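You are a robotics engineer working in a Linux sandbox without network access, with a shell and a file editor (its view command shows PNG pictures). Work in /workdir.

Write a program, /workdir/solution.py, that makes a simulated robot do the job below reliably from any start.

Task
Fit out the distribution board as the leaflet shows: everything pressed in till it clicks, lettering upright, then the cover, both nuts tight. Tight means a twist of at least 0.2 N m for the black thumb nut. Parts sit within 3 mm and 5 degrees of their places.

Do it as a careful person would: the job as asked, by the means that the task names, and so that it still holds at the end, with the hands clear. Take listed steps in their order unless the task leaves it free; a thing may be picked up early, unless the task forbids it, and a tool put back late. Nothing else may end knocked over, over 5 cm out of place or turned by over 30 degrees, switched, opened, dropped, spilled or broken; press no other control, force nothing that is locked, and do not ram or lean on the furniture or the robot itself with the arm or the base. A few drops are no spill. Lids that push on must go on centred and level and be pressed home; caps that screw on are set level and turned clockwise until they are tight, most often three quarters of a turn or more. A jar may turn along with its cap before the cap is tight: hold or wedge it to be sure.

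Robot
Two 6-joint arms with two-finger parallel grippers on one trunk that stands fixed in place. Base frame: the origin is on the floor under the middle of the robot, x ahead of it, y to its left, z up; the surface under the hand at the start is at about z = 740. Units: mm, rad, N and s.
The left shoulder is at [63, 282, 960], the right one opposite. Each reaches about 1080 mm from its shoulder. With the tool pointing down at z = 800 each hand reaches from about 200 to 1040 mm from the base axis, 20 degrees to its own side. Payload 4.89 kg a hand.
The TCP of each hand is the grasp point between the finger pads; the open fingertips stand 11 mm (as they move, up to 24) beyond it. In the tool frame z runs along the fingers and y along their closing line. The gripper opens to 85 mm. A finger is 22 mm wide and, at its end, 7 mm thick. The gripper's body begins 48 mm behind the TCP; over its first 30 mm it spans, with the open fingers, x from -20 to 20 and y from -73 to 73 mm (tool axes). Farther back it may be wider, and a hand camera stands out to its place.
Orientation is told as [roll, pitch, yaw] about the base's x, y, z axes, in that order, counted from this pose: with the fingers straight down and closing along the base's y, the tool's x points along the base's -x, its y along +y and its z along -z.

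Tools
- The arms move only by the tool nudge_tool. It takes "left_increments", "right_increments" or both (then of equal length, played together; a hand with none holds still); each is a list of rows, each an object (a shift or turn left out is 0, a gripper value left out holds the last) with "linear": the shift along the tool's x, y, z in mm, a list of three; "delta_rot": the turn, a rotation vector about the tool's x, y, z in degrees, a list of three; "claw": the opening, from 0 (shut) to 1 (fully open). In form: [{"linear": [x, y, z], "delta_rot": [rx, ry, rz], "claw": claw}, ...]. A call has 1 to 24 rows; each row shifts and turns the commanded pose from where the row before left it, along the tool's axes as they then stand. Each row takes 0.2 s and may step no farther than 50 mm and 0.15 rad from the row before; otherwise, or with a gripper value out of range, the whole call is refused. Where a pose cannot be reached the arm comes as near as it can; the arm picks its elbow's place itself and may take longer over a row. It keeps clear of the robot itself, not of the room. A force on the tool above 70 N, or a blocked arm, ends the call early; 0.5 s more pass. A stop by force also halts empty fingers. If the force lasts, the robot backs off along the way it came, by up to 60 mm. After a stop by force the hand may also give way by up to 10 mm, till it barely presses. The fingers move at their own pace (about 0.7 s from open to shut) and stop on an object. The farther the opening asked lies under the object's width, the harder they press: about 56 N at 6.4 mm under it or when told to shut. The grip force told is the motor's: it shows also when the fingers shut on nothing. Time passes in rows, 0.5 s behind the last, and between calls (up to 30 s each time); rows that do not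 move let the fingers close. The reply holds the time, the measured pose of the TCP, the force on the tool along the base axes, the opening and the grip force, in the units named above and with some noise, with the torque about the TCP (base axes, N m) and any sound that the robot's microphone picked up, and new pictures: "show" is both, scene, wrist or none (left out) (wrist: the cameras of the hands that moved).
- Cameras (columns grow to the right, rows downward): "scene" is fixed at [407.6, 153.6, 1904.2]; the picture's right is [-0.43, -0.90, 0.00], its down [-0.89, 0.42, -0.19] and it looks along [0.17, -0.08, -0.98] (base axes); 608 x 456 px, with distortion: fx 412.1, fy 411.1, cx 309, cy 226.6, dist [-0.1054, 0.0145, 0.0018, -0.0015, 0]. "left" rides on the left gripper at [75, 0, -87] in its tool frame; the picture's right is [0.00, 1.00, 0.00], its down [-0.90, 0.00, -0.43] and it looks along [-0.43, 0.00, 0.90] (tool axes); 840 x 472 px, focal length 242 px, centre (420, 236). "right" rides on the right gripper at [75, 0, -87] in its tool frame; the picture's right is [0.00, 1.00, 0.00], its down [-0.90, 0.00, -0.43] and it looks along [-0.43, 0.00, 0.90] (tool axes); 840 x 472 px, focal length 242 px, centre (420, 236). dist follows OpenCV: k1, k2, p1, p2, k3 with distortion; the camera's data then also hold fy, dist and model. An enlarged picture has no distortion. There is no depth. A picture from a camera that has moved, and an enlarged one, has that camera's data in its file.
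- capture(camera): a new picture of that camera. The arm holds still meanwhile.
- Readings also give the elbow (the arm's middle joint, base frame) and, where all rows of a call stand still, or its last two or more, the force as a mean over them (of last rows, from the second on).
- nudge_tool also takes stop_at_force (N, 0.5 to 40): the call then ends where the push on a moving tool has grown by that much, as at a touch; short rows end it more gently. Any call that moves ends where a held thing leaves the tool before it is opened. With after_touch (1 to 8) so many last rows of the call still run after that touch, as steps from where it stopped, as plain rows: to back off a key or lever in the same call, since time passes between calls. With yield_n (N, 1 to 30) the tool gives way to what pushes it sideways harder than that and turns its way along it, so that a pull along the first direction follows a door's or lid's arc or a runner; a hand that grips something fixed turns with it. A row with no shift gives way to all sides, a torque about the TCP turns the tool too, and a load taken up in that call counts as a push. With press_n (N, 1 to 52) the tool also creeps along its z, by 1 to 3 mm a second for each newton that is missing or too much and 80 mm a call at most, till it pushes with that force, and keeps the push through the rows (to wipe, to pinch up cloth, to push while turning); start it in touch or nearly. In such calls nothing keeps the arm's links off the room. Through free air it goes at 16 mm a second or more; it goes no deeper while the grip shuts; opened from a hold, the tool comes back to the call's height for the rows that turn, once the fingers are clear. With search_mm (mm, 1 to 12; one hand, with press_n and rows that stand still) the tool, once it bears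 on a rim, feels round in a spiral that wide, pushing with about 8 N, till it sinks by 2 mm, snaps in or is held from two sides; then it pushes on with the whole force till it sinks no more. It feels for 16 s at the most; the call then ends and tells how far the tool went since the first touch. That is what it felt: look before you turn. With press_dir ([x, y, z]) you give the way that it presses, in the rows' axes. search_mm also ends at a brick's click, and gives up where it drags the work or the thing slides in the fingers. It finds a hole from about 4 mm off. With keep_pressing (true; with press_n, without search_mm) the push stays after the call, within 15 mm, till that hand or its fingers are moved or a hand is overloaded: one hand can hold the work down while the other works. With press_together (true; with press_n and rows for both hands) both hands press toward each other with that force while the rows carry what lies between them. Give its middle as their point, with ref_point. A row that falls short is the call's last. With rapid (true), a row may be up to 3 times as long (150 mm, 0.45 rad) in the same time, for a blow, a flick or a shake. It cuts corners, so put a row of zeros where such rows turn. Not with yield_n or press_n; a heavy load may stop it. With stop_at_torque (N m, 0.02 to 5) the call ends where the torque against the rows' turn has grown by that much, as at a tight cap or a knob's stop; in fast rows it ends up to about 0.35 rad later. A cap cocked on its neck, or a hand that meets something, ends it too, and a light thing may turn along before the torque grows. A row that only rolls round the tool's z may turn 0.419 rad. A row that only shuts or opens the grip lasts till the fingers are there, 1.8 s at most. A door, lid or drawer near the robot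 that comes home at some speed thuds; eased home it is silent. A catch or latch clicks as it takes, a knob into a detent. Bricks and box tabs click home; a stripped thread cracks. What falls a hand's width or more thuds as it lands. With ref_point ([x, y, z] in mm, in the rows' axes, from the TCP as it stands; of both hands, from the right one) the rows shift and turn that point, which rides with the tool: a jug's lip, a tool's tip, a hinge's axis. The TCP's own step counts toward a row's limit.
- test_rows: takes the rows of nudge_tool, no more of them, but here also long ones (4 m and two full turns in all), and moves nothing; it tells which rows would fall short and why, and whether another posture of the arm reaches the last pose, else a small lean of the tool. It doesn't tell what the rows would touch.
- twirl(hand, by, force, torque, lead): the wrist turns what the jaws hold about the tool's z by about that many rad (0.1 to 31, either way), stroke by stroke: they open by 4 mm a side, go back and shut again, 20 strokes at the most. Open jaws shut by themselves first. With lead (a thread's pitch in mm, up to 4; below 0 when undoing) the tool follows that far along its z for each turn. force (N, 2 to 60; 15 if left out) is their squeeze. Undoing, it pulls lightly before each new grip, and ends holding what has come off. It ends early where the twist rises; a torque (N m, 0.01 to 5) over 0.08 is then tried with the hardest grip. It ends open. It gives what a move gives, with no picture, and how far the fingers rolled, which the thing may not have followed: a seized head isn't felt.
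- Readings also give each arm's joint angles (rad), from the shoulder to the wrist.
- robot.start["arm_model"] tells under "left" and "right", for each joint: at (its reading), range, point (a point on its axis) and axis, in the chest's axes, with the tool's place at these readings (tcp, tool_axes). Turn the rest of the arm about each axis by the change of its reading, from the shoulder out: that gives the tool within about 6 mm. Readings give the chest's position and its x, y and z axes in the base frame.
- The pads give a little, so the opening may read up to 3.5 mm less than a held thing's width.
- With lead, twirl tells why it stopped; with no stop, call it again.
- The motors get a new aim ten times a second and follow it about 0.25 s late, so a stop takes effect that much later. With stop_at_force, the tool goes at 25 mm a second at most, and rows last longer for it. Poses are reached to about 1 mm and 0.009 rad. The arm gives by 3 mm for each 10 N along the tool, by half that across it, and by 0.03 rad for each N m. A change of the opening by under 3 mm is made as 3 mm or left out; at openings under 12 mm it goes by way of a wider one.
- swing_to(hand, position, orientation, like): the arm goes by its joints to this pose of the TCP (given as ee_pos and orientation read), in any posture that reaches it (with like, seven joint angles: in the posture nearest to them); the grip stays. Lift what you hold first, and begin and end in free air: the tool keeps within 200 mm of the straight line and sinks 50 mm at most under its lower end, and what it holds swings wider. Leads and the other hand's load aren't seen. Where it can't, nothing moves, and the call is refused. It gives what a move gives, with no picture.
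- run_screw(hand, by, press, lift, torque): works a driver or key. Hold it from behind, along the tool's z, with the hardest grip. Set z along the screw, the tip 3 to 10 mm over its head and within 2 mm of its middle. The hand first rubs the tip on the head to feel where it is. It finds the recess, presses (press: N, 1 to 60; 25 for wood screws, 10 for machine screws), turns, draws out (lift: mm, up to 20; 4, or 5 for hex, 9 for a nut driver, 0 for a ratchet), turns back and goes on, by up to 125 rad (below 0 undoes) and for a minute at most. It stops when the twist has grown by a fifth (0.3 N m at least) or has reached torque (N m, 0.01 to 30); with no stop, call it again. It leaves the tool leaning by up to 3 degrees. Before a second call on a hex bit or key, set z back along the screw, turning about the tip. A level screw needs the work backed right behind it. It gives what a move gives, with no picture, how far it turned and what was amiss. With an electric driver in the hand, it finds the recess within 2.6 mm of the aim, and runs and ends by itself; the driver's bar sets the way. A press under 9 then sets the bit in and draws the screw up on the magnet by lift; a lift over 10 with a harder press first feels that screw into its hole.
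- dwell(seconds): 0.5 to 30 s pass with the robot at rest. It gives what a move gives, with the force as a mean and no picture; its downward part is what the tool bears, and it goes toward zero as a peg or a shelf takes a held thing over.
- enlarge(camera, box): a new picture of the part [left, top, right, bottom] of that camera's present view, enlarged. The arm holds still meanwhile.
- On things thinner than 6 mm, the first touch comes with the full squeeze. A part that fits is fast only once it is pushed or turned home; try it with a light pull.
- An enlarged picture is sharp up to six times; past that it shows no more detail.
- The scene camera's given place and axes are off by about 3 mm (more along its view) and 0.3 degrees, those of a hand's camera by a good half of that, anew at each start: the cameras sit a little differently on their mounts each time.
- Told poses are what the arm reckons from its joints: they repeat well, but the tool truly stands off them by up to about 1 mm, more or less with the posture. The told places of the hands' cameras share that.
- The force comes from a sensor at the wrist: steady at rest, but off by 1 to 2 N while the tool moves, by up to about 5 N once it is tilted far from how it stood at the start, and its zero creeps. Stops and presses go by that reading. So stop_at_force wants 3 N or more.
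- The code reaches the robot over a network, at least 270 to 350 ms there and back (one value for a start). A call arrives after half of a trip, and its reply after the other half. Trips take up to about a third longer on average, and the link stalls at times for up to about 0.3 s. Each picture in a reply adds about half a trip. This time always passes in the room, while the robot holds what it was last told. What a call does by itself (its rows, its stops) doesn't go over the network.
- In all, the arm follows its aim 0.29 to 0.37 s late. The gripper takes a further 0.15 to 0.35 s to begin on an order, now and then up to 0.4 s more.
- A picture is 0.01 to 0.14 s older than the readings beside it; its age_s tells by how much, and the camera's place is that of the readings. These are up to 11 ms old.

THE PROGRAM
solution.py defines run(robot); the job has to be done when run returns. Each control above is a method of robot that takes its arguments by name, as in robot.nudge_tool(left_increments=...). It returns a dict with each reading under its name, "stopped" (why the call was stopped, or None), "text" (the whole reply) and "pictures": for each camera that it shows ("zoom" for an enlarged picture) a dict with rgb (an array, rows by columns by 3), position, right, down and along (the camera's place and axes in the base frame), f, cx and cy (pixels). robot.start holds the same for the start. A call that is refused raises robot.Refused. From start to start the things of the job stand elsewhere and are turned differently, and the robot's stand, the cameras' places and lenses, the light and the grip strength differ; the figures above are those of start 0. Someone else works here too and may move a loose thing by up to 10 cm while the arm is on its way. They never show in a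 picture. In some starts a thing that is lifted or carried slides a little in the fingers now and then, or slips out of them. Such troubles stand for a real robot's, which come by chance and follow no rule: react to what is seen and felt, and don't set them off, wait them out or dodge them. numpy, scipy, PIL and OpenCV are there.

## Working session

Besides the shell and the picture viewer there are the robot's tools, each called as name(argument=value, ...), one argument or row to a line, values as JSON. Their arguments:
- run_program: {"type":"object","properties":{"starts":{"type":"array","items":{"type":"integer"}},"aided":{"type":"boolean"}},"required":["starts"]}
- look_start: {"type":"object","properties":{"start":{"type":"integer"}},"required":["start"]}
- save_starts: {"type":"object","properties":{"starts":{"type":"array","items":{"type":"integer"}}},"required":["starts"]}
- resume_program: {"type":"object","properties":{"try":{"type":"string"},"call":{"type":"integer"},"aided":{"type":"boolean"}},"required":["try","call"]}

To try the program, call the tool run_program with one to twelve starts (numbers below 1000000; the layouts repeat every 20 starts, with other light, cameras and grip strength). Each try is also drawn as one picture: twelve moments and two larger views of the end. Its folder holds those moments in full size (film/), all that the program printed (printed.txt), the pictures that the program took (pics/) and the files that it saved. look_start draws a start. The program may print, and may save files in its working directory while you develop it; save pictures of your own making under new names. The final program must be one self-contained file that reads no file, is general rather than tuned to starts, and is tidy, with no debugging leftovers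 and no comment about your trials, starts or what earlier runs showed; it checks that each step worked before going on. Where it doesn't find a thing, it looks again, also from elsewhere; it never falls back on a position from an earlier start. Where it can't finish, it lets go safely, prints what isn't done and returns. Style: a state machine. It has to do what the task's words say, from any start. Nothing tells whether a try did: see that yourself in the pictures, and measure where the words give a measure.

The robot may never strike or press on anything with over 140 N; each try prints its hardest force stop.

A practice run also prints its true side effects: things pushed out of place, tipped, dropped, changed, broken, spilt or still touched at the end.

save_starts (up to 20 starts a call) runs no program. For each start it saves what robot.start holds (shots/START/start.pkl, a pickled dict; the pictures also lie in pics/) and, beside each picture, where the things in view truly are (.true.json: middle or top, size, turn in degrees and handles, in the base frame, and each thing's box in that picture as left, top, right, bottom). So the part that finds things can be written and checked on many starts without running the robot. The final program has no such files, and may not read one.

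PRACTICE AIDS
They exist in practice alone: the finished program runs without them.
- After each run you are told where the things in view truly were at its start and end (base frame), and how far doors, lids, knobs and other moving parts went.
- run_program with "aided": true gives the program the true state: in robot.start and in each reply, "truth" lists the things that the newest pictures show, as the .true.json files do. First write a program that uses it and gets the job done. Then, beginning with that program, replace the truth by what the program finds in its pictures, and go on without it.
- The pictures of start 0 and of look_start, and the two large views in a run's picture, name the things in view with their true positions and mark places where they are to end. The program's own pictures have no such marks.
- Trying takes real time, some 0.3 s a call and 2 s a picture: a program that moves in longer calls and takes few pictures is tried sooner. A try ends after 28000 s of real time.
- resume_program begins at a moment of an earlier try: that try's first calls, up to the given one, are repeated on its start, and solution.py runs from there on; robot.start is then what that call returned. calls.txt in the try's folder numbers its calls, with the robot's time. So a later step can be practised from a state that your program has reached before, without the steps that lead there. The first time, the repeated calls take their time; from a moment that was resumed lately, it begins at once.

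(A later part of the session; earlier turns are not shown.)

```bash
cd /workdir; cat src/60_job*
```

```text
# ------------------------------------------------------------------- the job

BIG_THINGS = [BOARD, LEAFLET, COVER]
PARTS = [CARTON, NEUTRAL_BAR, EARTH_BAR, MAIN_SWITCH, SURGE_BASE, CARTRIDGE, TRIP, *BREAKERS.values()]
DARK_PARTS = [BUSBAR, NUT, NUT]
SURVEY_HEIGHT = TABLE + 310
SURVEY_STATIONS = (((520, 130), (825, 170), (825, 430), (520, 400)), ((430, 60), (700, 60), (760, 310), (600, 500)))
WIDE = (140, 0, 700, 315)
TRIES, TROUBLES = 14, 25
NUT_TWIST, NUT_PITCH = 0.4, 1.0


def around(point, radius):
    return point + radius * np.array(corners(1, 1, [0]))


def levelled(kind, T):
    """T set square on the table, if it is about so."""
    rest = kind.rest_near(T)
    centre = carry(T, kind.shape.centre)
    height = TABLE + carry(rest, kind.shape.centre)[2]
    if angle(rest[2, :3], T[2, :3]) > 6 or abs(centre[2] - height) > 4:
        return T
    R = aligning(T[:3, :3] @ rest[2, :3], Z) @ T[:3, :3]
    return pose((*centre[:2], height) - R @ kind.shape.centre, R)


class Job:
    """The state machine: each state is a method that does one thing, checks it and returns the next state."""

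    def __init__(self, robot):
        self.robot = robot
        readings = dict(robot.start)
        self.hands = [Hand(side, robot, readings) for side in ("left", "right")]
        self.room = Room()
        self.steps = None
        self.surveys = self.tries = self.misses = self.troubles = 0
        self.thing = self.move = self.seat = self.reason = None
        self.tight = self.let_go_in_seat = False

    def run(self, state):
        while state and self.troubles < TROUBLES + 3:
            try:
                state = state()
            except (Dropped, Blocked, NoWay, self.robot.Refused) as trouble:
                self.troubles += 1
                state = self.after_drop if isinstance(trouble, Dropped) else self.back_off
                if self.troubles >= TROUBLES or self.reason:
                    state = self.fail("the arms kept being stopped")
        if self.steps == []:
            print("The board is fitted out.")
        else:
            left = ", ".join(step.kind.name for step in self.steps) if self.steps else "everything"
            print(f"Not done, because {self.reason}. Still to fit: {left}.")

    def fail(self, reason):
        self.reason = self.reason or reason
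        return self.finish

    # -- moving about

    def other(self, hand):
        return self.hands[hand is self.hands[0]]

    def obstacles(self, hand):
        other = self.other(hand)
        held = [self.thing] if hand.load else []
        return self.room.obstacles(*held) + other.blocks.at(other.pose) + other.links(other.pose[None])

    def travel(self, hand, goal, park_other=True):
        if park_other:
            self.park(self.other(hand))
        ways = route(hand, goal, self.obstacles(hand))
        if ways is None:
            raise NoWay
        for way in ways:
            hand.go(way)

    def park(self, hand):
        goal = pose((450, hand.sign * 500, TABLE + 340), DOWN)
        if apart(hand.pose, goal)[0] > 30:
            self.travel(hand, goal, park_other=False)

    # -- looking

    def refind(self, thing, view):
        """Fits a loose thing anew in a close view. Tells whether it is still about where it was."""
        kind, known = thing.kind, self.room.known(thing)
        found = refit(kind, levelled(kind, thing.T), [view], slack((4, 4, 0.8), (0.5, 0.5, 5)), (5, 2.5, 1.2, 0.8), known)
        if found.quality > 0.55 and found.count > 15:
            thing.T = found.T
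            return True
        return False

    def review(self, view, *without, least=0.3):
        """Notes which of the other loose things in this view are gone from their places."""
        for thing in self.room.loose:
            shape = thing.kind.shape
            if thing in without or thing.lost or view.scale(thing.centre) < 0.9:
                continue
            if view.holds(view.project(carry(thing.T, shape.edges[0]))).mean() > 0.6:
                found = fit(shape, thing.T, [view], slack(2.5, 1.5), (4, 2), self.room.known(thing))
                thing.lost = found.count > 40 and found.quality < least

    def search_for(self, views, area, anyhow, least):
        """Looks for lost things in these views."""
        evidence = [Evidence(view, self.room.known()) for view in views]
        for group in (BIG_THINGS, PARTS, DARK_PARTS):
            wanted = [thing for thing in self.room.loose if thing.lost and thing.kind in group]
            for kind, T in search([thing.kind for thing in wanted], evidence, self.room.known(), area, anyhow, least):
                thing = next(thing for thing in wanted if thing.lost and thing.kind is kind)
                thing.T, thing.lost, thing.sure = levelled(kind, T), False, False

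    def find_board(self, views):
        """Finds the mat and the big things on it. Tells whether the board is among them."""
        room, evidence = self.room, [Evidence(view) for view in views]
        room.mat = mat_outline(evidence)
        found = dict(search(BIG_THINGS, evidence, [], room.mat))
        room.board = found.get(BOARD)
        room.loose = [Thing(kind, found.get(kind), kind not in found) for kind in BIG_THINGS + PARTS + DARK_PARTS
                      if kind is not BOARD]
        return BOARD in found

    # -- states: finding out what there is

    def survey(self):
        """Looks the whole mat over from above, and finds what is not yet known."""
        room, views, first = self.room, [], self.room.board is None
        for hand in self.hands:
            hand.grip(OPEN)
            calibrated = not first
            for x, y in SURVEY_STATIONS[self.surveys % 2]:
                self.travel(hand, pose((x, hand.sign * y, SURVEY_HEIGHT), DOWN))
                calibrated = calibrated or hand.calibrate()
                views.append(hand.picture(WIDE))
        self.travel(hand, pose((480, -40, SURVEY_HEIGHT), turn(Y, -42) @ DOWN))
        views.append(hand.picture((210, 40, 630, 276)))
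        self.surveys += 1
        if first and not self.find_board(views):
            return self.survey if self.surveys < 3 else self.fail("the board was not found")
        for view in views * (not first):
            self.review(view, least=0.5)
        self.search_for(views, room.mat, not first, 0.45 if first else 0.55)
        if any(thing.lost for thing in room.loose if thing.kind is not CARTON) and self.surveys < 2:
            return self.survey
        return self.choose if self.steps else self.read_leaflet

    def read_leaflet(self):
        leaflet = next(thing for thing in self.room.loose if thing.kind is LEAFLET)
        if leaflet.lost:
            return self.fail("the leaflet was not found")
        sheet = leaflet.T @ SHEET
        panel = carry(sheet, PLAN_STRIPS.mean(0))
        elsewhere = viewpoints(self.hands, panel, sheet[:3, 2], self.room.obstacles(), self.room.known(leaflet), (150, 220))
        for hand, tool in itertools.chain([(self.hands[1], None)], itertools.islice(elsewhere, 3)):
            if tool is not None:
                self.travel(hand, tool)
            view = hand.look(carry(leaflet.T, LEAFLET.shape.points))
            sheet = fit(LEAFLET.shape, leaflet.T, [view], slack(3, 1), (4, 2, 1), self.room.known(leaflet)).T @ SHEET
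            if order := read_breaker_order(hand.look(carry(sheet, PLAN_PANEL)), sheet):
                self.steps = leaflet_steps(order)
                return self.choose
        return self.fail("the leaflet could not be read")

    def choose(self):
        """Takes up the leaflet's next step."""
        self.let_go_in_seat = False
        if not self.steps:
            return self.finish
        step = self.steps[0]
        seat = (self.room.board @ step.seat)[:3, 3]
        self.thing = min((thing for thing in self.room.loose if thing.kind is step.kind),
                         key=lambda thing: np.inf if thing.lost else np.linalg.norm(thing.centre - seat))
        self.tries += 1
        if self.tries > TRIES:
            return self.fail(f"the {step.kind.name} could not be fitted")
        if any(thing.lost and thing.T is not None for thing in self.room.loose):
            return self.seek
        if self.thing.lost:
            return self.survey if self.surveys < 6 else self.fail(f"the {step.kind.name} was not found")
        return self.identify if step.kind.mark and not self.thing.sure else self.plan

    def seek(self):
        """Looks from several sides round the place where a lost thing was last."""
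        thing = next(thing for thing in self.room.loose if thing.lost and thing.T is not None)
        point, views = np.append(thing.centre[:2], TABLE + 20), []
        area = np.clip(point[:2] + [[-180], [180]], *WORK_AREA)
        for hand, tool in itertools.islice(viewpoints(self.hands, point, Z, self.room.obstacles(), [], (220, 290)), 4):
            self.travel(hand, tool)
            hand.grip(OPEN)
            views.append(hand.look(around(point, 170)))
            self.review(views[-1])
            if len(views) > 1:
                self.search_for(views, area, True, 0.96 - 0.12 * len(views))
            if not thing.lost:
                return self.choose
        thing.T = None
        return self.choose

    def identify(self):
        """Finds which way round a nearly symmetric part lies, by looking for its mark."""
        thing, room = self.thing, self.room
        point, normal, colour = thing.kind.mark
        doubtful = list(range(len(thing.kind.twins) + 1))
        untried = list(doubtful)
        while untried and len(doubtful) > 1:
            V = thing.kind.variants(thing.T)[untried.pop(0)]
            sights = viewpoints(self.hands, carry(V, point), V[:3, :3] @ normal, room.obstacles(), room.known(thing),
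                                (110, 150, 210))
            hand, tool = next(sights, (None, None))
            if hand is None:
                continue
            self.travel(hand, tool)
            view = hand.look(around(thing.centre, 90))
            if not self.refind(thing, view):
                thing.lost = True
                return self.choose
            variants = thing.kind.variants(thing.T)
            signs = {i: mark_shows(view, thing.kind, variants[i], room.known(thing)) for i in doubtful}
            doubtful = [i for i in doubtful if signs[i]] or [i for i in doubtful if signs[i] is None] or doubtful
            untried = [i for i in untried if i in doubtful]
        thing.T, thing.sure = thing.kind.variants(thing.T)[doubtful[0]], len(doubtful) == 1
        return self.plan

    # -- states: fetching a part

    def plan(self):
        """Chooses the next move: of the part itself, or of another that hems it in."""
        thing, seat = self.thing, self.steps[0].seat
        planner = Planner(self.room, self.hands, thing, seat)
        self.move = planner.next_move(thing.T) or planner.move_aside(thing.T, (0, 12, -12))
        for other in self.room.loose:
            if (not self.move and other is not thing and other.kind.grips and not other.lost
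                    and np.linalg.norm(other.centre - thing.centre) < other.kind.shape.radius + 130
                    and Planner(self.room, self.hands, thing, seat, other).move_aside(thing.T)):
                self.move = Planner(self.room, self.hands, other, seat).move_aside(other.T)
                self.thing = other if self.move else thing
        self.move = self.move or planner.move_aside(thing.T, (24, -24)) or planner.shove(thing.T)
        if not self.move:
            return self.fail(f"the {thing.kind.name} lies where the fingers cannot take it")
        self.seat = inverse(self.room.board) @ self.move.target
        return self.approach

    def grasp_pose(self):
        return twisted(self.thing.kind, self.thing.T, self.move.twist) @ self.move.G

    def approach(self):
        """Stands off the part and looks whether it still lies as planned."""
        thing, move, hand = self.thing, self.move, self.move.hand
        self.travel(hand, self.grasp_pose() @ WAY_IN[-1])
        hand.grip(OPEN)
        view = hand.look(around(thing.centre, thing.kind.shape.radius + 60))
        planned = thing.T
        thing.lost = not self.refind(thing, view)
        self.review(view, thing)
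        if thing.kind.twins and not thing.kind.mark and not thing.lost:
            thing.T = best_variant(thing.kind, thing.T, [Evidence(view, self.room.known(thing))])
        if any(t.lost and t.T is not None for t in self.room.loose) or max(apart(planned, thing.T)) > 10:
            return self.choose
        if clearance(hand, self.grasp_pose()[None], move.opening, move.width, self.room.obstacles(thing))[0] < 0.3:
            return self.choose
        return self.grasp if move.width else self.shove

    def shove(self):
        """Slides a part that the fingers cannot take where it lies, and has it looked for again."""
        thing, hand, tool = self.thing, self.move.hand, self.grasp_pose()
        shift = self.move.target[:3, 3] - thing.T[:3, 3]
        hand.grip(0)
        hand.creep(tool @ pose(-35 * Z))
        hand.settle(tool @ pose(-35 * Z), tip(0) * Z, 0.5)
        hand.creep(tool, 3)
        hand.feel(shifted(tool, shift * (1, 1, 0)), 4, 8)
        thing.T, thing.lost = shifted(thing.T, hand.pose[:3, 3] - tool[:3, 3]), True
        hand.go(shifted(hand.pose, 4 * (Z - unit(shift))), 4)
        hand.go(hand.pose @ pose(-70 * Z), 15)
        return self.choose

    def grasp(self):
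        thing, move, hand = self.thing, self.move, self.move.hand
        tool = self.grasp_pose()
        hand.grip(move.opening)
        hand.creep(tool @ pose(-35 * Z))
        hand.settle(tool @ pose(-35 * Z), tip(move.width) * Z, 0.5)
        if hand.feel(tool, 3, 5) and apart(hand.pose, tool)[0] > 2.5:
            raise Blocked
        hand.grip(0)
        if not -4 < hand.opening - move.width < 2.5 + abs(move.twist) / 3:
            hand.grip(move.opening)
            raise Blocked
        G = inverse(twisted(thing.kind, thing.T, move.twist)) @ hand.pose
        G[:3, :3] = aligning(G[:3, 1], move.G[:3, 1]) @ G[:3, :3]
        hand.load = Load(thing.kind.shape, G @ pose((move.G[:3, 3] - G[:3, 3]) @ G[:3, 1] * Y), hand.opening)
        hand.go(shifted(hand.pose, 15 * Z), 5)
        hand.go(shifted(hand.pose, 45 * Z), 20)
        return self.bring if move.fitting else self.set_down

    def see_load(self, points):
        """Takes a picture and finds in it how the part lies in the fingers. Returns it, or None if the part isn't seen."""
        hand, shape = self.move.hand, self.thing.kind.shape
        view = hand.look(np.vstack([carry(hand.held_pose, shape.points), points]))
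        axes, known = hand.pose[:3, :3], self.room.known(self.thing)
        found = fit(shape, hand.held_pose, [view], slack(0.6, 0.2, axes), (2, 1, 0.6), known)
        if found.quality < 0.8:
            slides = [pose((x, 0, z + 15), turn(Y, a)) @ pose(-15 * Z)
                      for x in (-6, 0, 6) for z in (-5, 0, 6, 12, 18) for a in (-24, -12, 0, 12, 24)]
            prior = slack((3, 0.6, 3), (0.5, 3, 0.5), axes)
            rough = [fit(shape, hand.pose @ slide @ inverse(hand.load.G), [view], prior, (4, 2)) for slide in slides]
            again = fit(shape, max(rough, key=Fit.support).T, [view], prior, (1.5, 0.8, 0.6), known)
            found = again if again.support() > found.support() + 0.06 else found
        if found.quality < 0.45:
            return None
        hand.load.G = inverse(found.T) @ hand.pose
        view.hidden.append((shape, found.T))
        return view

    def set_down(self):
        """Stands the part on the mat and lets go."""
        thing, hand, target = self.thing, self.move.hand, self.move.target
        self.travel(hand, shifted(target, 40 * Z) @ hand.load.G)
        self.see_load(around(carry(target, thing.kind.shape.centre), 40))
        hand.go(shifted(target, 30 * Z) @ hand.load.G, 10)
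        if not hand.feel(shifted(target, 4 * Z) @ hand.load.G, 3, 5):
            hand.feel(shifted(target, -14 * Z) @ hand.load.G, 0.8, 4)
        thing.T = levelled(thing.kind, hand.held_pose)
        hand.let_go(min(hand.opening + 12, OPEN))
        hand.go(hand.pose @ pose(-25 * Z), 8)
        hand.go(hand.pose @ pose(-55 * Z), 25)
        return self.choose

    def put_aside(self):
        """Finds a free place for the part in the hand, to take it anew."""
        hand, kind = self.move.hand, self.thing.kind
        planner = Planner(self.room, self.hands, self.thing, self.steps[0].seat)
        for rest in sorted(kind.rests, key=lambda rest: -rest[2, :3] @ hand.held_pose[2, :3])[:2]:
            for target, _ in planner.targets(hand, rest, hand.load.G, hand.load.width):
                self.move = replace(self.move, target=target, fitting=False)
                return self.set_down
        return self.fail("there is no free place on the mat")

    # -- states: fitting a part

    def over_seat(self, aside, up):
        return self.room.board @ shifted(self.seat, (aside, 0, up)) @ self.move.hand.load.G

    def way_down(self):
        """The height from which the part comes down freely, and how far aside and how low it may come so."""
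        hand, obstacles = self.move.hand, self.room.obstacles(self.thing)
        heights = np.arange(120, 9, -3)

        def lowest(aside, room):
            gaps = hand.blocks.at([self.over_seat(aside, up) for up in heights]).gaps(obstacles, 20)
            free = np.minimum.accumulate(gaps.reshape(len(heights), -1).min(1)) > room
            return heights[max(free.sum() - 1, 0)]

        low = min(((aside, lowest(aside, 2.8)) for aside in (0, 4, -4)), key=lambda way: way[1] + 3 * abs(way[0]))
        return lowest(low[0], 15), low

    def see_seat(self):
        """Finds the part in the fingers and the board in one picture."""
        view = self.see_load(carry(self.room.board, np.clip(around(self.seat[:3, 3], 70), -120, 120)))
        if view is None:
            return False
        found = fit(self.room.assembly, self.room.board, [view], slack((2, 2, 1.5), (0.25, 0.25, 0.6)), (3, 1.5, 0.8, 0.6))
        if found.quality > 0.45:
            self.room.board = found.T
        return found.quality > 0.45

    def fingers_fit(self):
        hand = self.move.hand
        return clearance(hand, self.over_seat(0, 0)[None], release_opening(hand.load.width), hand.load.width,
                         self.room.obstacles(self.thing))[0] > -0.3

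    def bring(self):
        """Carries the part over its seat."""
        high, (aside, _) = self.way_down()
        self.travel(self.move.hand, self.over_seat(aside, high))
        self.misses = 0
        return self.insert if self.see_seat() and self.fingers_fit() else self.put_aside

    def insert(self):
        """Lowers the part into its seat till it bears."""
        hand, step = self.move.hand, self.steps[0]
        _, (aside, low) = self.way_down()
        hand.clicks = 0
        hand.go(self.over_seat(aside, max(low, self.height())), 10)
        if hand.feel(self.over_seat(aside, low), 5, 6) or not self.see_seat() or not self.fingers_fit():
            return self.lift_out
        if aside:
            hand.feel(self.over_seat(0, low), 2, 8)
        hand.settle(self.over_seat(0, low), inverse(hand.load.G)[:3, 3])
        if step.kind is NUT:
            return self.thread
        hand.feel(self.over_seat(0, min(low, step.bears + 1)), 2.5, 6)
        for force in (6, 14):
            if self.height() > step.bears - 1 and not hand.clicks:
                hand.feel(shifted(hand.pose, -(self.height() - step.bears + 4 + force / 2) * Z), 1, force)
        return self.lift_out if self.height() > step.bears + 0.5 else self.press

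    def height(self):
        """How far the part in the hand stands above its seat."""
        return (inverse(self.room.board @ self.seat) @ self.move.hand.held_pose)[2, 3]

    def lift_out(self):
        """Draws a part that does not go in back out, for another go or to take it anew."""
        hand = self.move.hand
        hand.go(shifted(hand.pose, (self.way_down()[0] - self.height()) * Z), 6)
        self.misses += 1
        return self.insert if self.misses < 3 and self.see_seat() and self.fingers_fit() else self.put_aside

    def press(self):
        """Pushes the part home till it clicks."""
        hand = self.move.hand
        hand.push((12,) if self.thing.kind is COVER else (20,) if self.thing.kind is BUSBAR else (24, 38, 52))
        self.thing.T, self.let_go_in_seat = hand.held_pose, True
        hand.let_go(release_opening(hand.load.width))
        return self.verify

    def push(self):
        """Pushes a part that lies loose in its seat home with the shut fingertips."""
        hand, seat = self.move.hand, self.room.board @ self.steps[0].seat
        tools = np.array([seat @ pose(self.steps[0].push_at, turn(Z, yaw) @ DOWN) @ pose(-tip(0) * Z)
                          for yaw in range(0, 360, 90)])
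        obstacles = self.room.obstacles(self.thing) + self.thing.kind.shape.blocks.at(shifted(seat, -3 * Z))
        tool = tools[np.argmax(clearance(hand, tools, 0, 0, obstacles) - strain(hand, tools))]
        self.misses += 1
        hand.grip(0)
        self.travel(hand, tool @ pose(-50 * Z))
        hand.settle(tool @ pose(-50 * Z), tip(0) * Z, 0.5)
        hand.feel(tool, 3, 5)
        hand.push((24, 38, 52))
        return self.verify

    def thread(self):
        """Feels the nut onto its stud, round about if it comes down on the stud's end."""
        hand, bears = self.move.hand, self.steps[0].bears
        hand.feel(self.over_seat(0, 4.5), 1, 4)
        if self.height() > bears:
            hand.send([{}] * 24, press_n=8, search_mm=3)
            hand.send([{}] * 5, press_n=1)
        return self.screw if self.height() < bears else self.lift_out

    def screw(self):
        """Runs the nut down its stud till the wrist feels the twist that is asked for."""
        hand, stopped = self.move.hand, None
        hand.load, self.tight, self.let_go_in_seat = None, False, True
        for _ in range(4):
            stopped = stopped or hand.twirl(25, NUT_TWIST, NUT_PITCH)
        self.tight = "torque" in (stopped or "")
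        self.thing.T = hand.pose @ inverse(self.move.G)
        return self.verify

    def screw_on(self):
        """Takes hold again of a nut that is on its stud but not yet tight."""
        hand = self.move.hand
        self.misses += 1
        tool = pose(self.thing.T[:3, 3], (self.room.board @ self.seat)[:3, :3]) @ self.move.G
        hand.grip(self.move.opening)
        hand.go(tool @ pose(-30 * Z), 10)
        hand.settle(tool @ pose(-30 * Z), tip(self.move.width) * Z, 0.5)
        hand.creep(tool, 3)
        return self.screw

    def verify(self):
        """Draws the hand back and looks whether the part sits in its place."""
        hand, thing, room, step = self.move.hand, self.thing, self.room, self.steps[0]
        hand.go(hand.pose @ pose(-25 * Z), 6)
        hand.go(hand.pose @ pose(-50 * Z), 25)
        hand.grip(OPEN)
        shape, seat = thing.kind.shape, room.board @ self.seat
        view = hand.look(np.vstack([carry(seat, shape.points), around(seat[:3, 3], 60)]))
        board = fit(room.assembly, room.board, [view], slack(1.5, 0.3), (2, 1, 0.6), [(shape, seat)]).T
        seat = board @ self.seat
        prior = slack((0.1, 0.1, 3), (1, 1, 8)) if thing.kind is NUT else slack(2, 2)
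        found = max((refit(thing.kind, shifted(seat, up * Z), [view], prior, (3, 1.5, 0.8, 0.6), [(room.assembly, board)])
                     for up in (0, 5)), key=Fit.support)
        *aside, up = (inverse(seat) @ found.T)[:3, 3]
        on_seat = found.quality > 0.5 and np.hypot(*aside) < 2.5 and angle(found.T[:3, 2], seat[:3, 2]) < 4
        if hand.clicks or on_seat and up < 2.5 and (thing.kind is COVER or thing.kind is NUT and self.tight):
            room.note_fitted(thing, self.seat)
            self.steps.pop(0)
            self.tries = 0
            return self.choose
        thing.T = found.T if found.quality > 0.5 else thing.T
        if self.misses < 3 and step.push_at:
            return self.push
        return self.screw_on if self.misses < 3 and on_seat and thing.kind is NUT else self.choose

    # -- states: when something goes wrong

    def after_drop(self):
        """Sets down what the fingers have caught again, or has the part looked for."""
        hand = self.move.hand
        self.thing.T = hand.held_pose
        load, hand.load = hand.load, None
        hand.grip(0)
        if hand.opening > 3:
            hand.load = replace(load, width=hand.opening)
            return self.put_aside
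        self.thing.lost = True
        hand.go(shifted(hand.pose, 60 * Z), 20)
        return self.choose

    def back_off(self):
        """Draws back from an unexpected touch, and has what lies there looked at anew."""
        for hand in self.hands:
            if not hand.load and 3 < hand.opening < OPEN - 8 and hand.reading("grasp_force") > 10:
                hand.grip(hand.opening + 7)
            if hand.pose[2, 3] < TABLE + 160:
                hand.go(shifted(hand.pose, 70 * Z) if hand.load else hand.pose @ pose(-70 * Z), 10)
        if any(hand.load for hand in self.hands):
            return self.put_aside
        if self.let_go_in_seat:
            return self.verify
        if self.thing in self.room.loose and self.thing.T is not None:
            self.thing.lost = True
            if self.move:
                self.room.failed_grasps.append(self.grasp_pose())
        return self.choose if self.steps is not None else self.survey

    def finish(self):
        """Lowers a part that is still held till it stands, lets go, and takes the hands away."""
        for hand in self.hands:
            if hand.load:
                hand.feel(shifted(hand.pose, (TABLE - hand.pose[2, 3]) * Z), 5, 5)
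                hand.let_go(min(hand.opening + 12, OPEN))
                hand.go(hand.pose @ pose(-60 * Z), 10)
        for hand in self.hands:
            self.park(hand)


def run(robot):
    job = Job(robot)
    job.run(job.survey)
```

```bash
cd /workdir; cat src/50_plan*; cat src/45_room*
```

```text
# ------------------------------------------------------------------ planning

STANDOFF = 90.0
STEEPEST = np.cos(np.radians(66))
WAY_IN = np.array([pose(-back * Z) for back in (0, 20, 45, STANDOFF)])
WAY_UP = np.array([pose(up * Z) for up in (20, 45, STANDOFF)])


@dataclass
class Grasps:
    """Tool poses in a part's frame that share a grip, with how poor a hold each gives."""
    G: np.ndarray
    cost: np.ndarray
    width: float
    fitting: bool


@lru_cache(None)
def grasps_of(kind):
    """For each grip, the ways to lay the fingers on it that keep the gripper off the rest of the part."""
    found = []
    for number, stretch in enumerate(kind.grips):
        frame, (half_x, half_width, half_z) = stretch.poses[0], stretch.halves[0]
        width = round(2 * half_width, 1)
        turns = np.array([pose(R=turn(Y, a) @ turn(Z, b)) for a in range(0, 360, 10) for b in (0, 180)])
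        depths = [*np.arange(-3, 2, 0.8), *np.arange(2, 22, 1.5)]
        shifts = np.array([pose((x, 0, z)) for x in range(-9, 10, 3) for z in depths])
        tips = (turns[:, None] @ shifts).reshape(-1, 4, 4)
        cells = (np.arange(12) + 0.5) / 6 - 1
        face = np.array([(u * half_x, 0, v * half_z) for u in cells for v in cells])
        across, _, along = ((face - tips[:, None, :3, 3]) @ tips[:, :3, :3]).transpose(2, 0, 1)
        touching = (np.abs(across) < 10) & (along < -0.5) & (along > -30)
        area = touching.mean(1) * 4 * half_x * half_z
        off_centre = np.linalg.norm(touching @ face / np.maximum(touching.sum(1), 1)[:, None], axis=1)
        cost = (5 * np.maximum(0, 1 - area / min(330, 3.4 * half_x * half_z)) + 0.08 * off_centre
                + 0.3 * np.maximum(0, -along.max(1)) + 0.03 * np.abs(across.mean(1)))
        fitting = number < kind.fitting_grips
        enough = area > min(65, half_x * half_z)
        G = frame @ tips[enough] @ pose(-tip(width) * Z)
        body = kind.shape.blocks
        apart_from_grip = body.gaps(block([frame[:3, 3]]), 1) > 0
        body = Blocks(body.poses[apart_from_grip], body.halves[apart_from_grip])
        gaps = gripper_blocks(min(width + 8, OPEN), width + 2.2).at(G).gaps(body, 1)
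        clear = gaps.reshape(len(G), -1).min(1) > 0.9
        found.append(Grasps(G[clear], cost[enough][clear] + 0.3 * (not fitting), width, fitting))
    return found


def clearance(hand, tools, opening, width, obstacles):
    """For each tool pose: the least gap to anything there and on the ways in and up; -inf if out of reach."""
    poses = np.concatenate([tools[:, None] @ WAY_IN, WAY_UP @ tools[:, None]], axis=1)
    reached = hand.reaches(poses.reshape(-1, 4, 4)).reshape(poses.shape[:2]).all(1)
    gaps = np.full(len(tools), -np.inf)
    if reached.any():
        poses = poses[reached].reshape(-1, 4, 4)
        fingers = gripper_blocks(opening, width).at(poses).gaps(obstacles, 6).reshape(reached.sum(), -1)
        links = hand.links(poses).gaps(obstacles, 21).reshape(reached.sum(), -1) - 15
        gaps[reached] = np.minimum(fingers.min(1), links.min(1))
    return gaps


def strain(hand, tools):
    """How awkward each tool pose is for the arm."""
    return 0.15 * np.abs(hand.rolls(tools)) + np.maximum(0, hand.stretch(tools) - 760) / 40


def above_table(tools, width):
    blocks = gripper_blocks(min(width + 12, OPEN), width)
    poses = tools[:, None] @ blocks.poses
    return (poses[..., 2, 3] - (np.abs(poses[..., 2, :3]) * blocks.halves).sum(2)).min(1) - TABLE


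@dataclass
class Move:
    """One pick and place: the part goes to target, which is its seat or a place on the mat.

    G is the tool's pose in the part's frame. The closing fingers turn the part on the mat by twist degrees.
    With no width it is a shove: the shut fingertips slide the part to its target."""
    hand: Hand
    G: np.ndarray
    width: float
    opening: float
    target: np.ndarray
    fitting: bool
    cost: float
    twist: float = 0.0


def twisted(kind, T, degrees):
    return nudged(T, np.append(0 * Z, np.radians(degrees) * Z), carry(T, kind.shape.centre))


def release_opening(width):
    return min(width + 7, OPEN)


class Planner:
    """Finds the next move that brings a thing nearer to its seat."""

    def __init__(self, room, hands, thing, seat, *ignored):
        self.hands, self.kind = hands, thing.kind
        self.obstacles = room.obstacles(thing, *ignored)
        self.off_table = Blocks(self.obstacles.poses[1:], self.obstacles.halves[1:])
        self.seats = np.array([room.board @ seat @ pose(R=R) for R in (np.eye(3), *self.kind.alike)])
        self.places = room.free_places(thing)
        self.failed, self.fits = room.failed_grasps, {}

    def next_move(self, T):
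        """The first move of the shortest chain of moves to the seat."""
        return next(filter(None, (self.chain(T, stops) for stops in range(4))), None)

    def move_aside(self, T, twists=(0,)):
        """A move to a free place that leaves the thing lying as it does."""
        for twist in twists:
            if moves := list(self.staging_moves(T, [self.kind.rest_near(T)], twist)):
                return min(moves, key=lambda move: move.cost)
        return None

    def shove(self, T):
        """A shove that gives the thing more room or brings it nearer, if possible to where it can be taken."""
        shape, offers = self.kind.shape, []
        points, centre = carry(T, shape.points), carry(T, self.kind.weight_centre)
        for yaw in range(0, 360, 30):
            way = turn(Z, yaw) @ X
            gaps = [shape.blocks.at(shifted(T, far * way)).gaps(self.off_table, 70).min() for far in range(0, 91, 10)]
            free = np.minimum.accumulate(gaps) > min(gaps[0], 3) - 1
            behind = np.append((centre + ((points - centre) @ way).min() * way)[:2], points[:, 2].min())
            for hand, steps in itertools.product(self.hands, [n for n in (3, 6, 9) if free[n]]):
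                stretch = hand.stretch(np.array([pose(centre, DOWN), pose(centre + 10 * steps * way, DOWN)]))
                gain = gaps[steps] - gaps[0] - np.ptp(np.maximum(stretch, 760)) * np.sign(stretch[1] - stretch[0])
                if gain > 0 and (found := self.pusher(hand, T, behind, yaw, 10 * steps * way)):
                    tool, cost = found
                    offers.append(Move(hand, inverse(T) @ tool, 0, 0, shifted(T, 10 * steps * way), False, cost - gain / 15))
        offers.sort(key=lambda move: move.cost)
        return next((move for move in offers[:6] if self.move_aside(move.target)), offers[0] if offers else None)

    def pusher(self, hand, T, behind, yaw, shift):
        """The best tool pose, with its cost, from which the shut fingertips shift the thing from behind."""
        turns = np.array([pose(R=turn(Y, ahead) @ turn(X, aside) @ turn(Z, yaw + roll) @ DOWN) @ pose(-tip(0) * Z)
                          for ahead in (0, -15, -30, 15) for aside in (0, -15, 15) for roll in range(0, 360, 90)])
        tips = np.array([pose(behind + up * Z - back * unit(shift)) for up in (4, 8) for back in (11, 16, 23)])
        tools = (tips[:, None] @ turns).reshape(-1, 4, 4)
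        gaps = clearance(hand, tools, 0, 0, self.obstacles + self.kind.shape.blocks.at(T))
        for part in (0.3, 0.6, 1):
            gaps[gaps > 1.5] = np.minimum(gaps[gaps > 1.5], clearance(
                hand, pose(part * shift) @ tools[gaps > 1.5], 0, 0, self.obstacles) if (gaps > 1.5).any() else 0)
        cost = strain(hand, tools) + crossing(hand, T) + 15 * (1 + tools[:, 2, 2]) + np.repeat(range(6), len(turns)) / 4
        best = np.argmin(np.where(gaps > 1.5, cost - 0.2 * gaps.clip(0), np.inf))
        return (tools[best], cost[best]) if gaps[best] > 1.5 else None

    def chain(self, T, stops):
        if stops == 0:
            return min(self.fitting_moves(T), key=lambda move: move.cost, default=None)
        now = self.kind.rest_near(T)
        rests = [rest for rest in self.kind.rests[:6] if rest is now or rest[2, 2] > T[2, 2] + 0.3]
        rests = [rest for rest in rests if angle(rest[2, :3], T[2, :3]) < 125 and 1 - rest[2, 2] < stops - 0.5]
        moves = sorted(self.staging_moves(T, rests), key=lambda move: move.cost)
        chains = (replace(move, cost=move.cost + rest.cost) for move in moves[:24 // stops]
                  if (rest := self.chain(move.target, stops - 1)))
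        return min(itertools.islice(chains, 3), key=lambda move: move.cost, default=None)

    def picks(self, hand, T, grasps, cost, twist=0):
        """The best few of these grasps that the hand can take at T: index, opening and cost of each."""
        tools = twisted(self.kind, T, twist) @ grasps.G
        usable = np.nonzero(np.isfinite(cost) & (tools[:, 2, 2] < -STEEPEST))[0]
        height = above_table(tools[usable], grasps.width)
        cost = cost[usable] + 0.25 * np.maximum(0, 3 - height) + strain(hand, tools[usable])
        for failed in self.failed:
            close = np.linalg.norm(tools[usable, :3, 3] - failed[:3, 3], axis=1) < 15
            cost += 4 * close * ((tools[usable, :3, :3] * failed[:3, :3]).sum((1, 2)) > 2.9)
        order = [i for i in np.argsort(cost) if height[i] > 1.4]
        best = {}
        for first in range(0, len(order), 100):
            index = np.array(order[first:first + 100])
            if len(best) > 3 or best and cost[index[0]] > min(pick[2] for pick in best.values()) + 1:
                break
            for spare in (14, 8):
                opening, some = min(grasps.width + spare + abs(twist) / 2, OPEN), tools[usable[index]]
                gaps = clearance(hand, some, opening, grasps.width, self.off_table)
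                if twist:
                    to_part = gripper_blocks(opening, opening).at(some).gaps(self.kind.shape.blocks.at(T), 6)
                    gaps = np.minimum(gaps, to_part.reshape(len(some), -1).min(1))
                total = cost[index] + 0.4 * (6 - gaps) + (spare < 14)
                for i, value in zip(usable[index[gaps > 1.5]], total[gaps > 1.5]):
                    way = tuple(np.round(20 * grasps.G[i, :3, 0]))
                    if way not in best or value < best[way][2]:
                        best[way] = (i, opening, value)
        return sorted(best.values(), key=lambda pick: pick[2])[:3]

    def seat_costs(self, hand, grasps):
        """For each grasp: what it costs at the best of the equal seats, and which that is."""
        if (hand, id(grasps)) not in self.fits:
            tilt = np.degrees(np.arccos(np.clip(-grasps.G[:, 2, 2], -1, 1)))
            on_axis = np.hypot(*grasps.G[:, :2, 3].T) < 0.5
            usable = np.nonzero((on_axis & (tilt < 1) if self.kind is NUT else tilt < 35) & (grasps.cost < 4))[0]
            costs = np.full((len(self.seats), len(tilt)), np.inf)
            for row, seat in zip(costs, self.seats):
                tools = seat @ grasps.G[usable]
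                gaps = clearance(hand, tools, release_opening(grasps.width), grasps.width, self.obstacles)
                cost = tilt[usable] / 3 + strain(hand, tools) + 0.25 * np.maximum(0, 2.5 - gaps)
                row[usable] = np.where(gaps > 0.9, cost, np.inf)
            self.fits[hand, id(grasps)] = costs.min(0), costs.argmin(0)
        return self.fits[hand, id(grasps)]

    def fitting_moves(self, T):
        for hand, grasps in itertools.product(self.hands, grasps_of(self.kind)):
            if grasps.fitting and T[2, 2] > 0.5:
                at_seat, seat = self.seat_costs(hand, grasps)
                for i, opening, cost in self.picks(hand, T, grasps, grasps.cost + at_seat):
                    cost += crossing(hand, T)
                    yield Move(hand, grasps.G[i], grasps.width, opening, self.seats[seat[i]], True, cost)

    def staging_moves(self, T, rests, twist=0):
        """Moves to the mat that leave the part in one of these rests."""
        for hand, rest, grasps in itertools.product(self.hands, rests, grasps_of(self.kind)):
            put = shifted(rest, TABLE * Z) @ grasps.G
            height = above_table(put, grasps.width)
            leans = (1 + put[:, 2, 2]) ** 2 + (1 + (T @ grasps.G)[:, 2, 2]) ** 2
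            cost = grasps.cost + 0.25 * np.maximum(0, 4 - height) + 12 * leans
            cost = np.where((put[:, 2, 2] < -STEEPEST) & (height > 2), cost, np.inf)
            for i, opening, cost in self.picks(hand, T, grasps, cost, twist):
                for target, more in self.targets(hand, rest, grasps.G[i], grasps.width):
                    total = cost + more + crossing(hand, T) + 3 * (1 - rest[2, 2])
                    yield Move(hand, grasps.G[i], grasps.width, opening, target, False, total, twist)

    def targets(self, hand, rest, G, width):
        """The best few poses on the mat, well apart in heading, in which the hand can leave the part."""
        if not self.places:
            return
        yaws = np.arange(0, 360, 15)
        pivot = carry(rest, self.kind.shape.centre) * (1, 1, 0)
        poses = spun(rest, pivot, np.array([place for _, place in self.places]), yaws)
        gaps = clearance(hand, poses @ G, min(width + 12, OPEN), width, self.off_table)
        cost = np.repeat([cost for cost, _ in self.places], len(yaws)) + strain(hand, poses @ G) + 0.5 * (6 - gaps)
        cost = np.where(gaps > 3, cost + crossing(hand, poses), np.inf).reshape(-1, len(yaws))
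        for _ in range(3):
            place, yaw = np.unravel_index(cost.argmin(), cost.shape)
            if np.isfinite(cost[place, yaw]):
                yield poses[place * len(yaws) + yaw], cost[place, yaw]
            cost[:, np.cos(np.radians(yaws - yaws[yaw])) > 0.2] = np.inf


def crossing(hand, T):
    """What it costs for a hand to work over on the other's side."""
    return np.maximum(0.0, 60 - hand.sign * T[..., 1, 3]) / 120


def route(hand, goal, obstacles, room=14.0):
    """Poses by which the hand and its load get to the goal with room to spare, or None."""
    start, body = hand.pose, hand.blocks

    def gaps(poses):
        return np.minimum(body.at(poses).gaps(obstacles, room + 1).reshape(len(poses), -1).min(1),
                          hand.links(poses).gaps(obstacles, room + 11).reshape(len(poses), -1).min(1) - 10)

    def raised(T, z, inward):
        return shifted(T, (z - T[2, 3]) * Z + inward * unit((hand.base - T[:3, 3]) * (1, 1, 0)))

    def options():
        yield [goal]
        for more, inward in itertools.product((0, 35, 70, 120, 180, 260), (0, 100)):
            z = max(start[2, 3], goal[2, 3]) + more
            over = [raised(start, z, inward), raised(goal, z, inward)]
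            hub = pose((460, (start[1, 3] + goal[1, 3]) / 2, z), DOWN)
            for ways in (over, [over[0], hub, over[1]]):
                yield ways + [goal]

    ends = np.array([start, goal])
    for ways in options():
        ways = [b for a, b in zip([start, *ways], ways) if max(apart(a, b)) > 1 or b is goal]
        poses = np.vstack([hand.glide(a, b, 12) for a, b in zip([start, *ways], ways)])
        aside = np.linalg.norm(poses[:, None, :2, 3] - ends[:, :2, 3], axis=2)
        needed = np.minimum(room, (gaps(ends) - 0.5 + 0.2 * aside).min(1))
        within = hand.reaches(poses) | (np.linalg.norm(poses[:, :3, 3] - start[:3, 3], axis=1) < 25)
        if within.all() and (gaps(poses) >= needed).all():
            return ways
    return None


def viewpoints(hands, point, normal, obstacles, blockers, heights):
    """Hands and poses from which a camera sees a point that faces along normal: the best first, well apart."""
    offsets = [(r * np.cos(a), r * np.sin(a), up) for r in (0, 70, 130, 190) for up in heights
               for a in np.radians(range(0, 360 if r else 1, 30))]
    rolls = np.radians(range(-150, 151, 30))
    positions, offers = np.repeat(point + np.array(offsets), len(rolls), axis=0), []
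    for hand in hands:
        tools = hand.poses(positions, np.tile(-Z, (len(positions), 1)), np.tile(rolls, len(offsets)))
        cameras = tools @ hand.whole.camera
        sight = point - cameras[:, :3, 3]
        _, down, ahead = (unit(sight)[:, None] @ cameras[:, :3, :3])[:, 0].T
        facing = -unit(sight) @ normal
        cost = np.linalg.norm(sight, axis=1) / 100 + 7 - 3 * facing - 4 * ahead + strain(hand, tools) + crossing(hand, tools)
        usable = hand.reaches(tools) & (facing > 0.4) & (ahead > 0.75) & (down < 0.12) & (down > -0.5)
        offers += [(cost[i], hand, tools[i], cameras[i, :3, 3]) for i in np.nonzero(usable)[0]]
    used = []
    for _, hand, tool, eye in sorted(offers, key=lambda offer: offer[0]):
        rays = unit(point - eye + 4 * np.vstack([np.eye(3), -np.eye(3)]))
        if (all(np.linalg.norm(eye - other) > 110 for other in used)
                and (gripper_blocks(OPEN, OPEN).at(tool) + hand.links(tool[None])).gaps(obstacles).min() > 25
                and all(shape.cast(T, eye, rays)[0].min() > np.linalg.norm(point - eye) - 8 for shape, T in blockers)):
            used.append(eye)
            yield hand, tool

# ------------------------------------------------------------------ the room

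@dataclass(eq=False)
class Thing:
    """A loose thing. lost: it is not at T. sure: it is known which way round it lies."""
    kind: Kind
    T: np.ndarray = None
    lost: bool = False
    sure: bool = False

    @property
    def centre(self):
        return carry(self.T, self.kind.shape.centre)


NEIGHBOURS = (block(corners((0, 1600), (760, 1200), (TABLE, TABLE + 200)))
              + block(corners((0, 1600), (-1200, -760), (TABLE, TABLE + 200)))
              + block(corners((1240, 1600), 1200, (TABLE, TABLE + 300))))
TRUNK = block(corners((-200, 190), 400, (0, 1100)))
UNSEEN = block(corners((0, 1600), 1200, (TABLE, TABLE + 270)))


class Room:
    """What is known of the board, the parts fitted in it and the loose things."""

    def __init__(self):
        self.board = None
        self.assembly = BOARD.shape
        self.fitted = []
        self.loose = []
        self.failed_grasps = []
        self.mat = WORK_AREA

    def note_fitted(self, thing, seat):
        self.loose.remove(thing)
        self.fitted.append((thing.kind.shape, seat))
        solids = [Solid(carry(seat, s.points), s.colour, s.is_print) for s in thing.kind.shape.solids]
        self.assembly = Shape(self.assembly.solids + solids)

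    def loose_shapes(self, *without):
        return [(t.kind.shape, t.T) for t in self.loose if not t.lost and t not in without]

    def known(self, *without):
        """The shapes and poses of all known things but these."""
        built = [(shape, self.board @ seat) for shape, seat in [(BOARD.shape, np.eye(4))] + self.fitted]
        return built + self.loose_shapes(*without)

    def obstacles(self, *without):
        return TABLE_TOP + NEIGHBOURS + TRUNK + (UNSEEN if self.board is None else blocks_of(self.known(*without)))

    def free_places(self, thing, count=10):
        """Places on the mat with room all round, not far from the robot nor from the thing."""
        places = grid(np.clip(self.mat + [[50], [-50]], (380, -500), (800, 500)), 20, TABLE)
        posts = block([(0, 0, 5), (0, 0, 100)]).at(spun(np.eye(4), 0 * Z, places, [0]))
        room = posts.gaps(bounds_of(self.known(thing)), thing.kind.shape.radius + 90) - thing.kind.shape.radius
        cost = np.linalg.norm(places - thing.centre, axis=1) / 300 + np.abs(places[:, 0] - 560) / 250 - room / 25
        cost[room < 8] = np.inf
        found = []
        while len(found) < count and np.isfinite(cost.min()):
            found.append((cost.min() + 3.6, places[cost.argmin()]))
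            cost[np.linalg.norm(places - found[-1][1], axis=1) < 80] = np.inf
        return found
```

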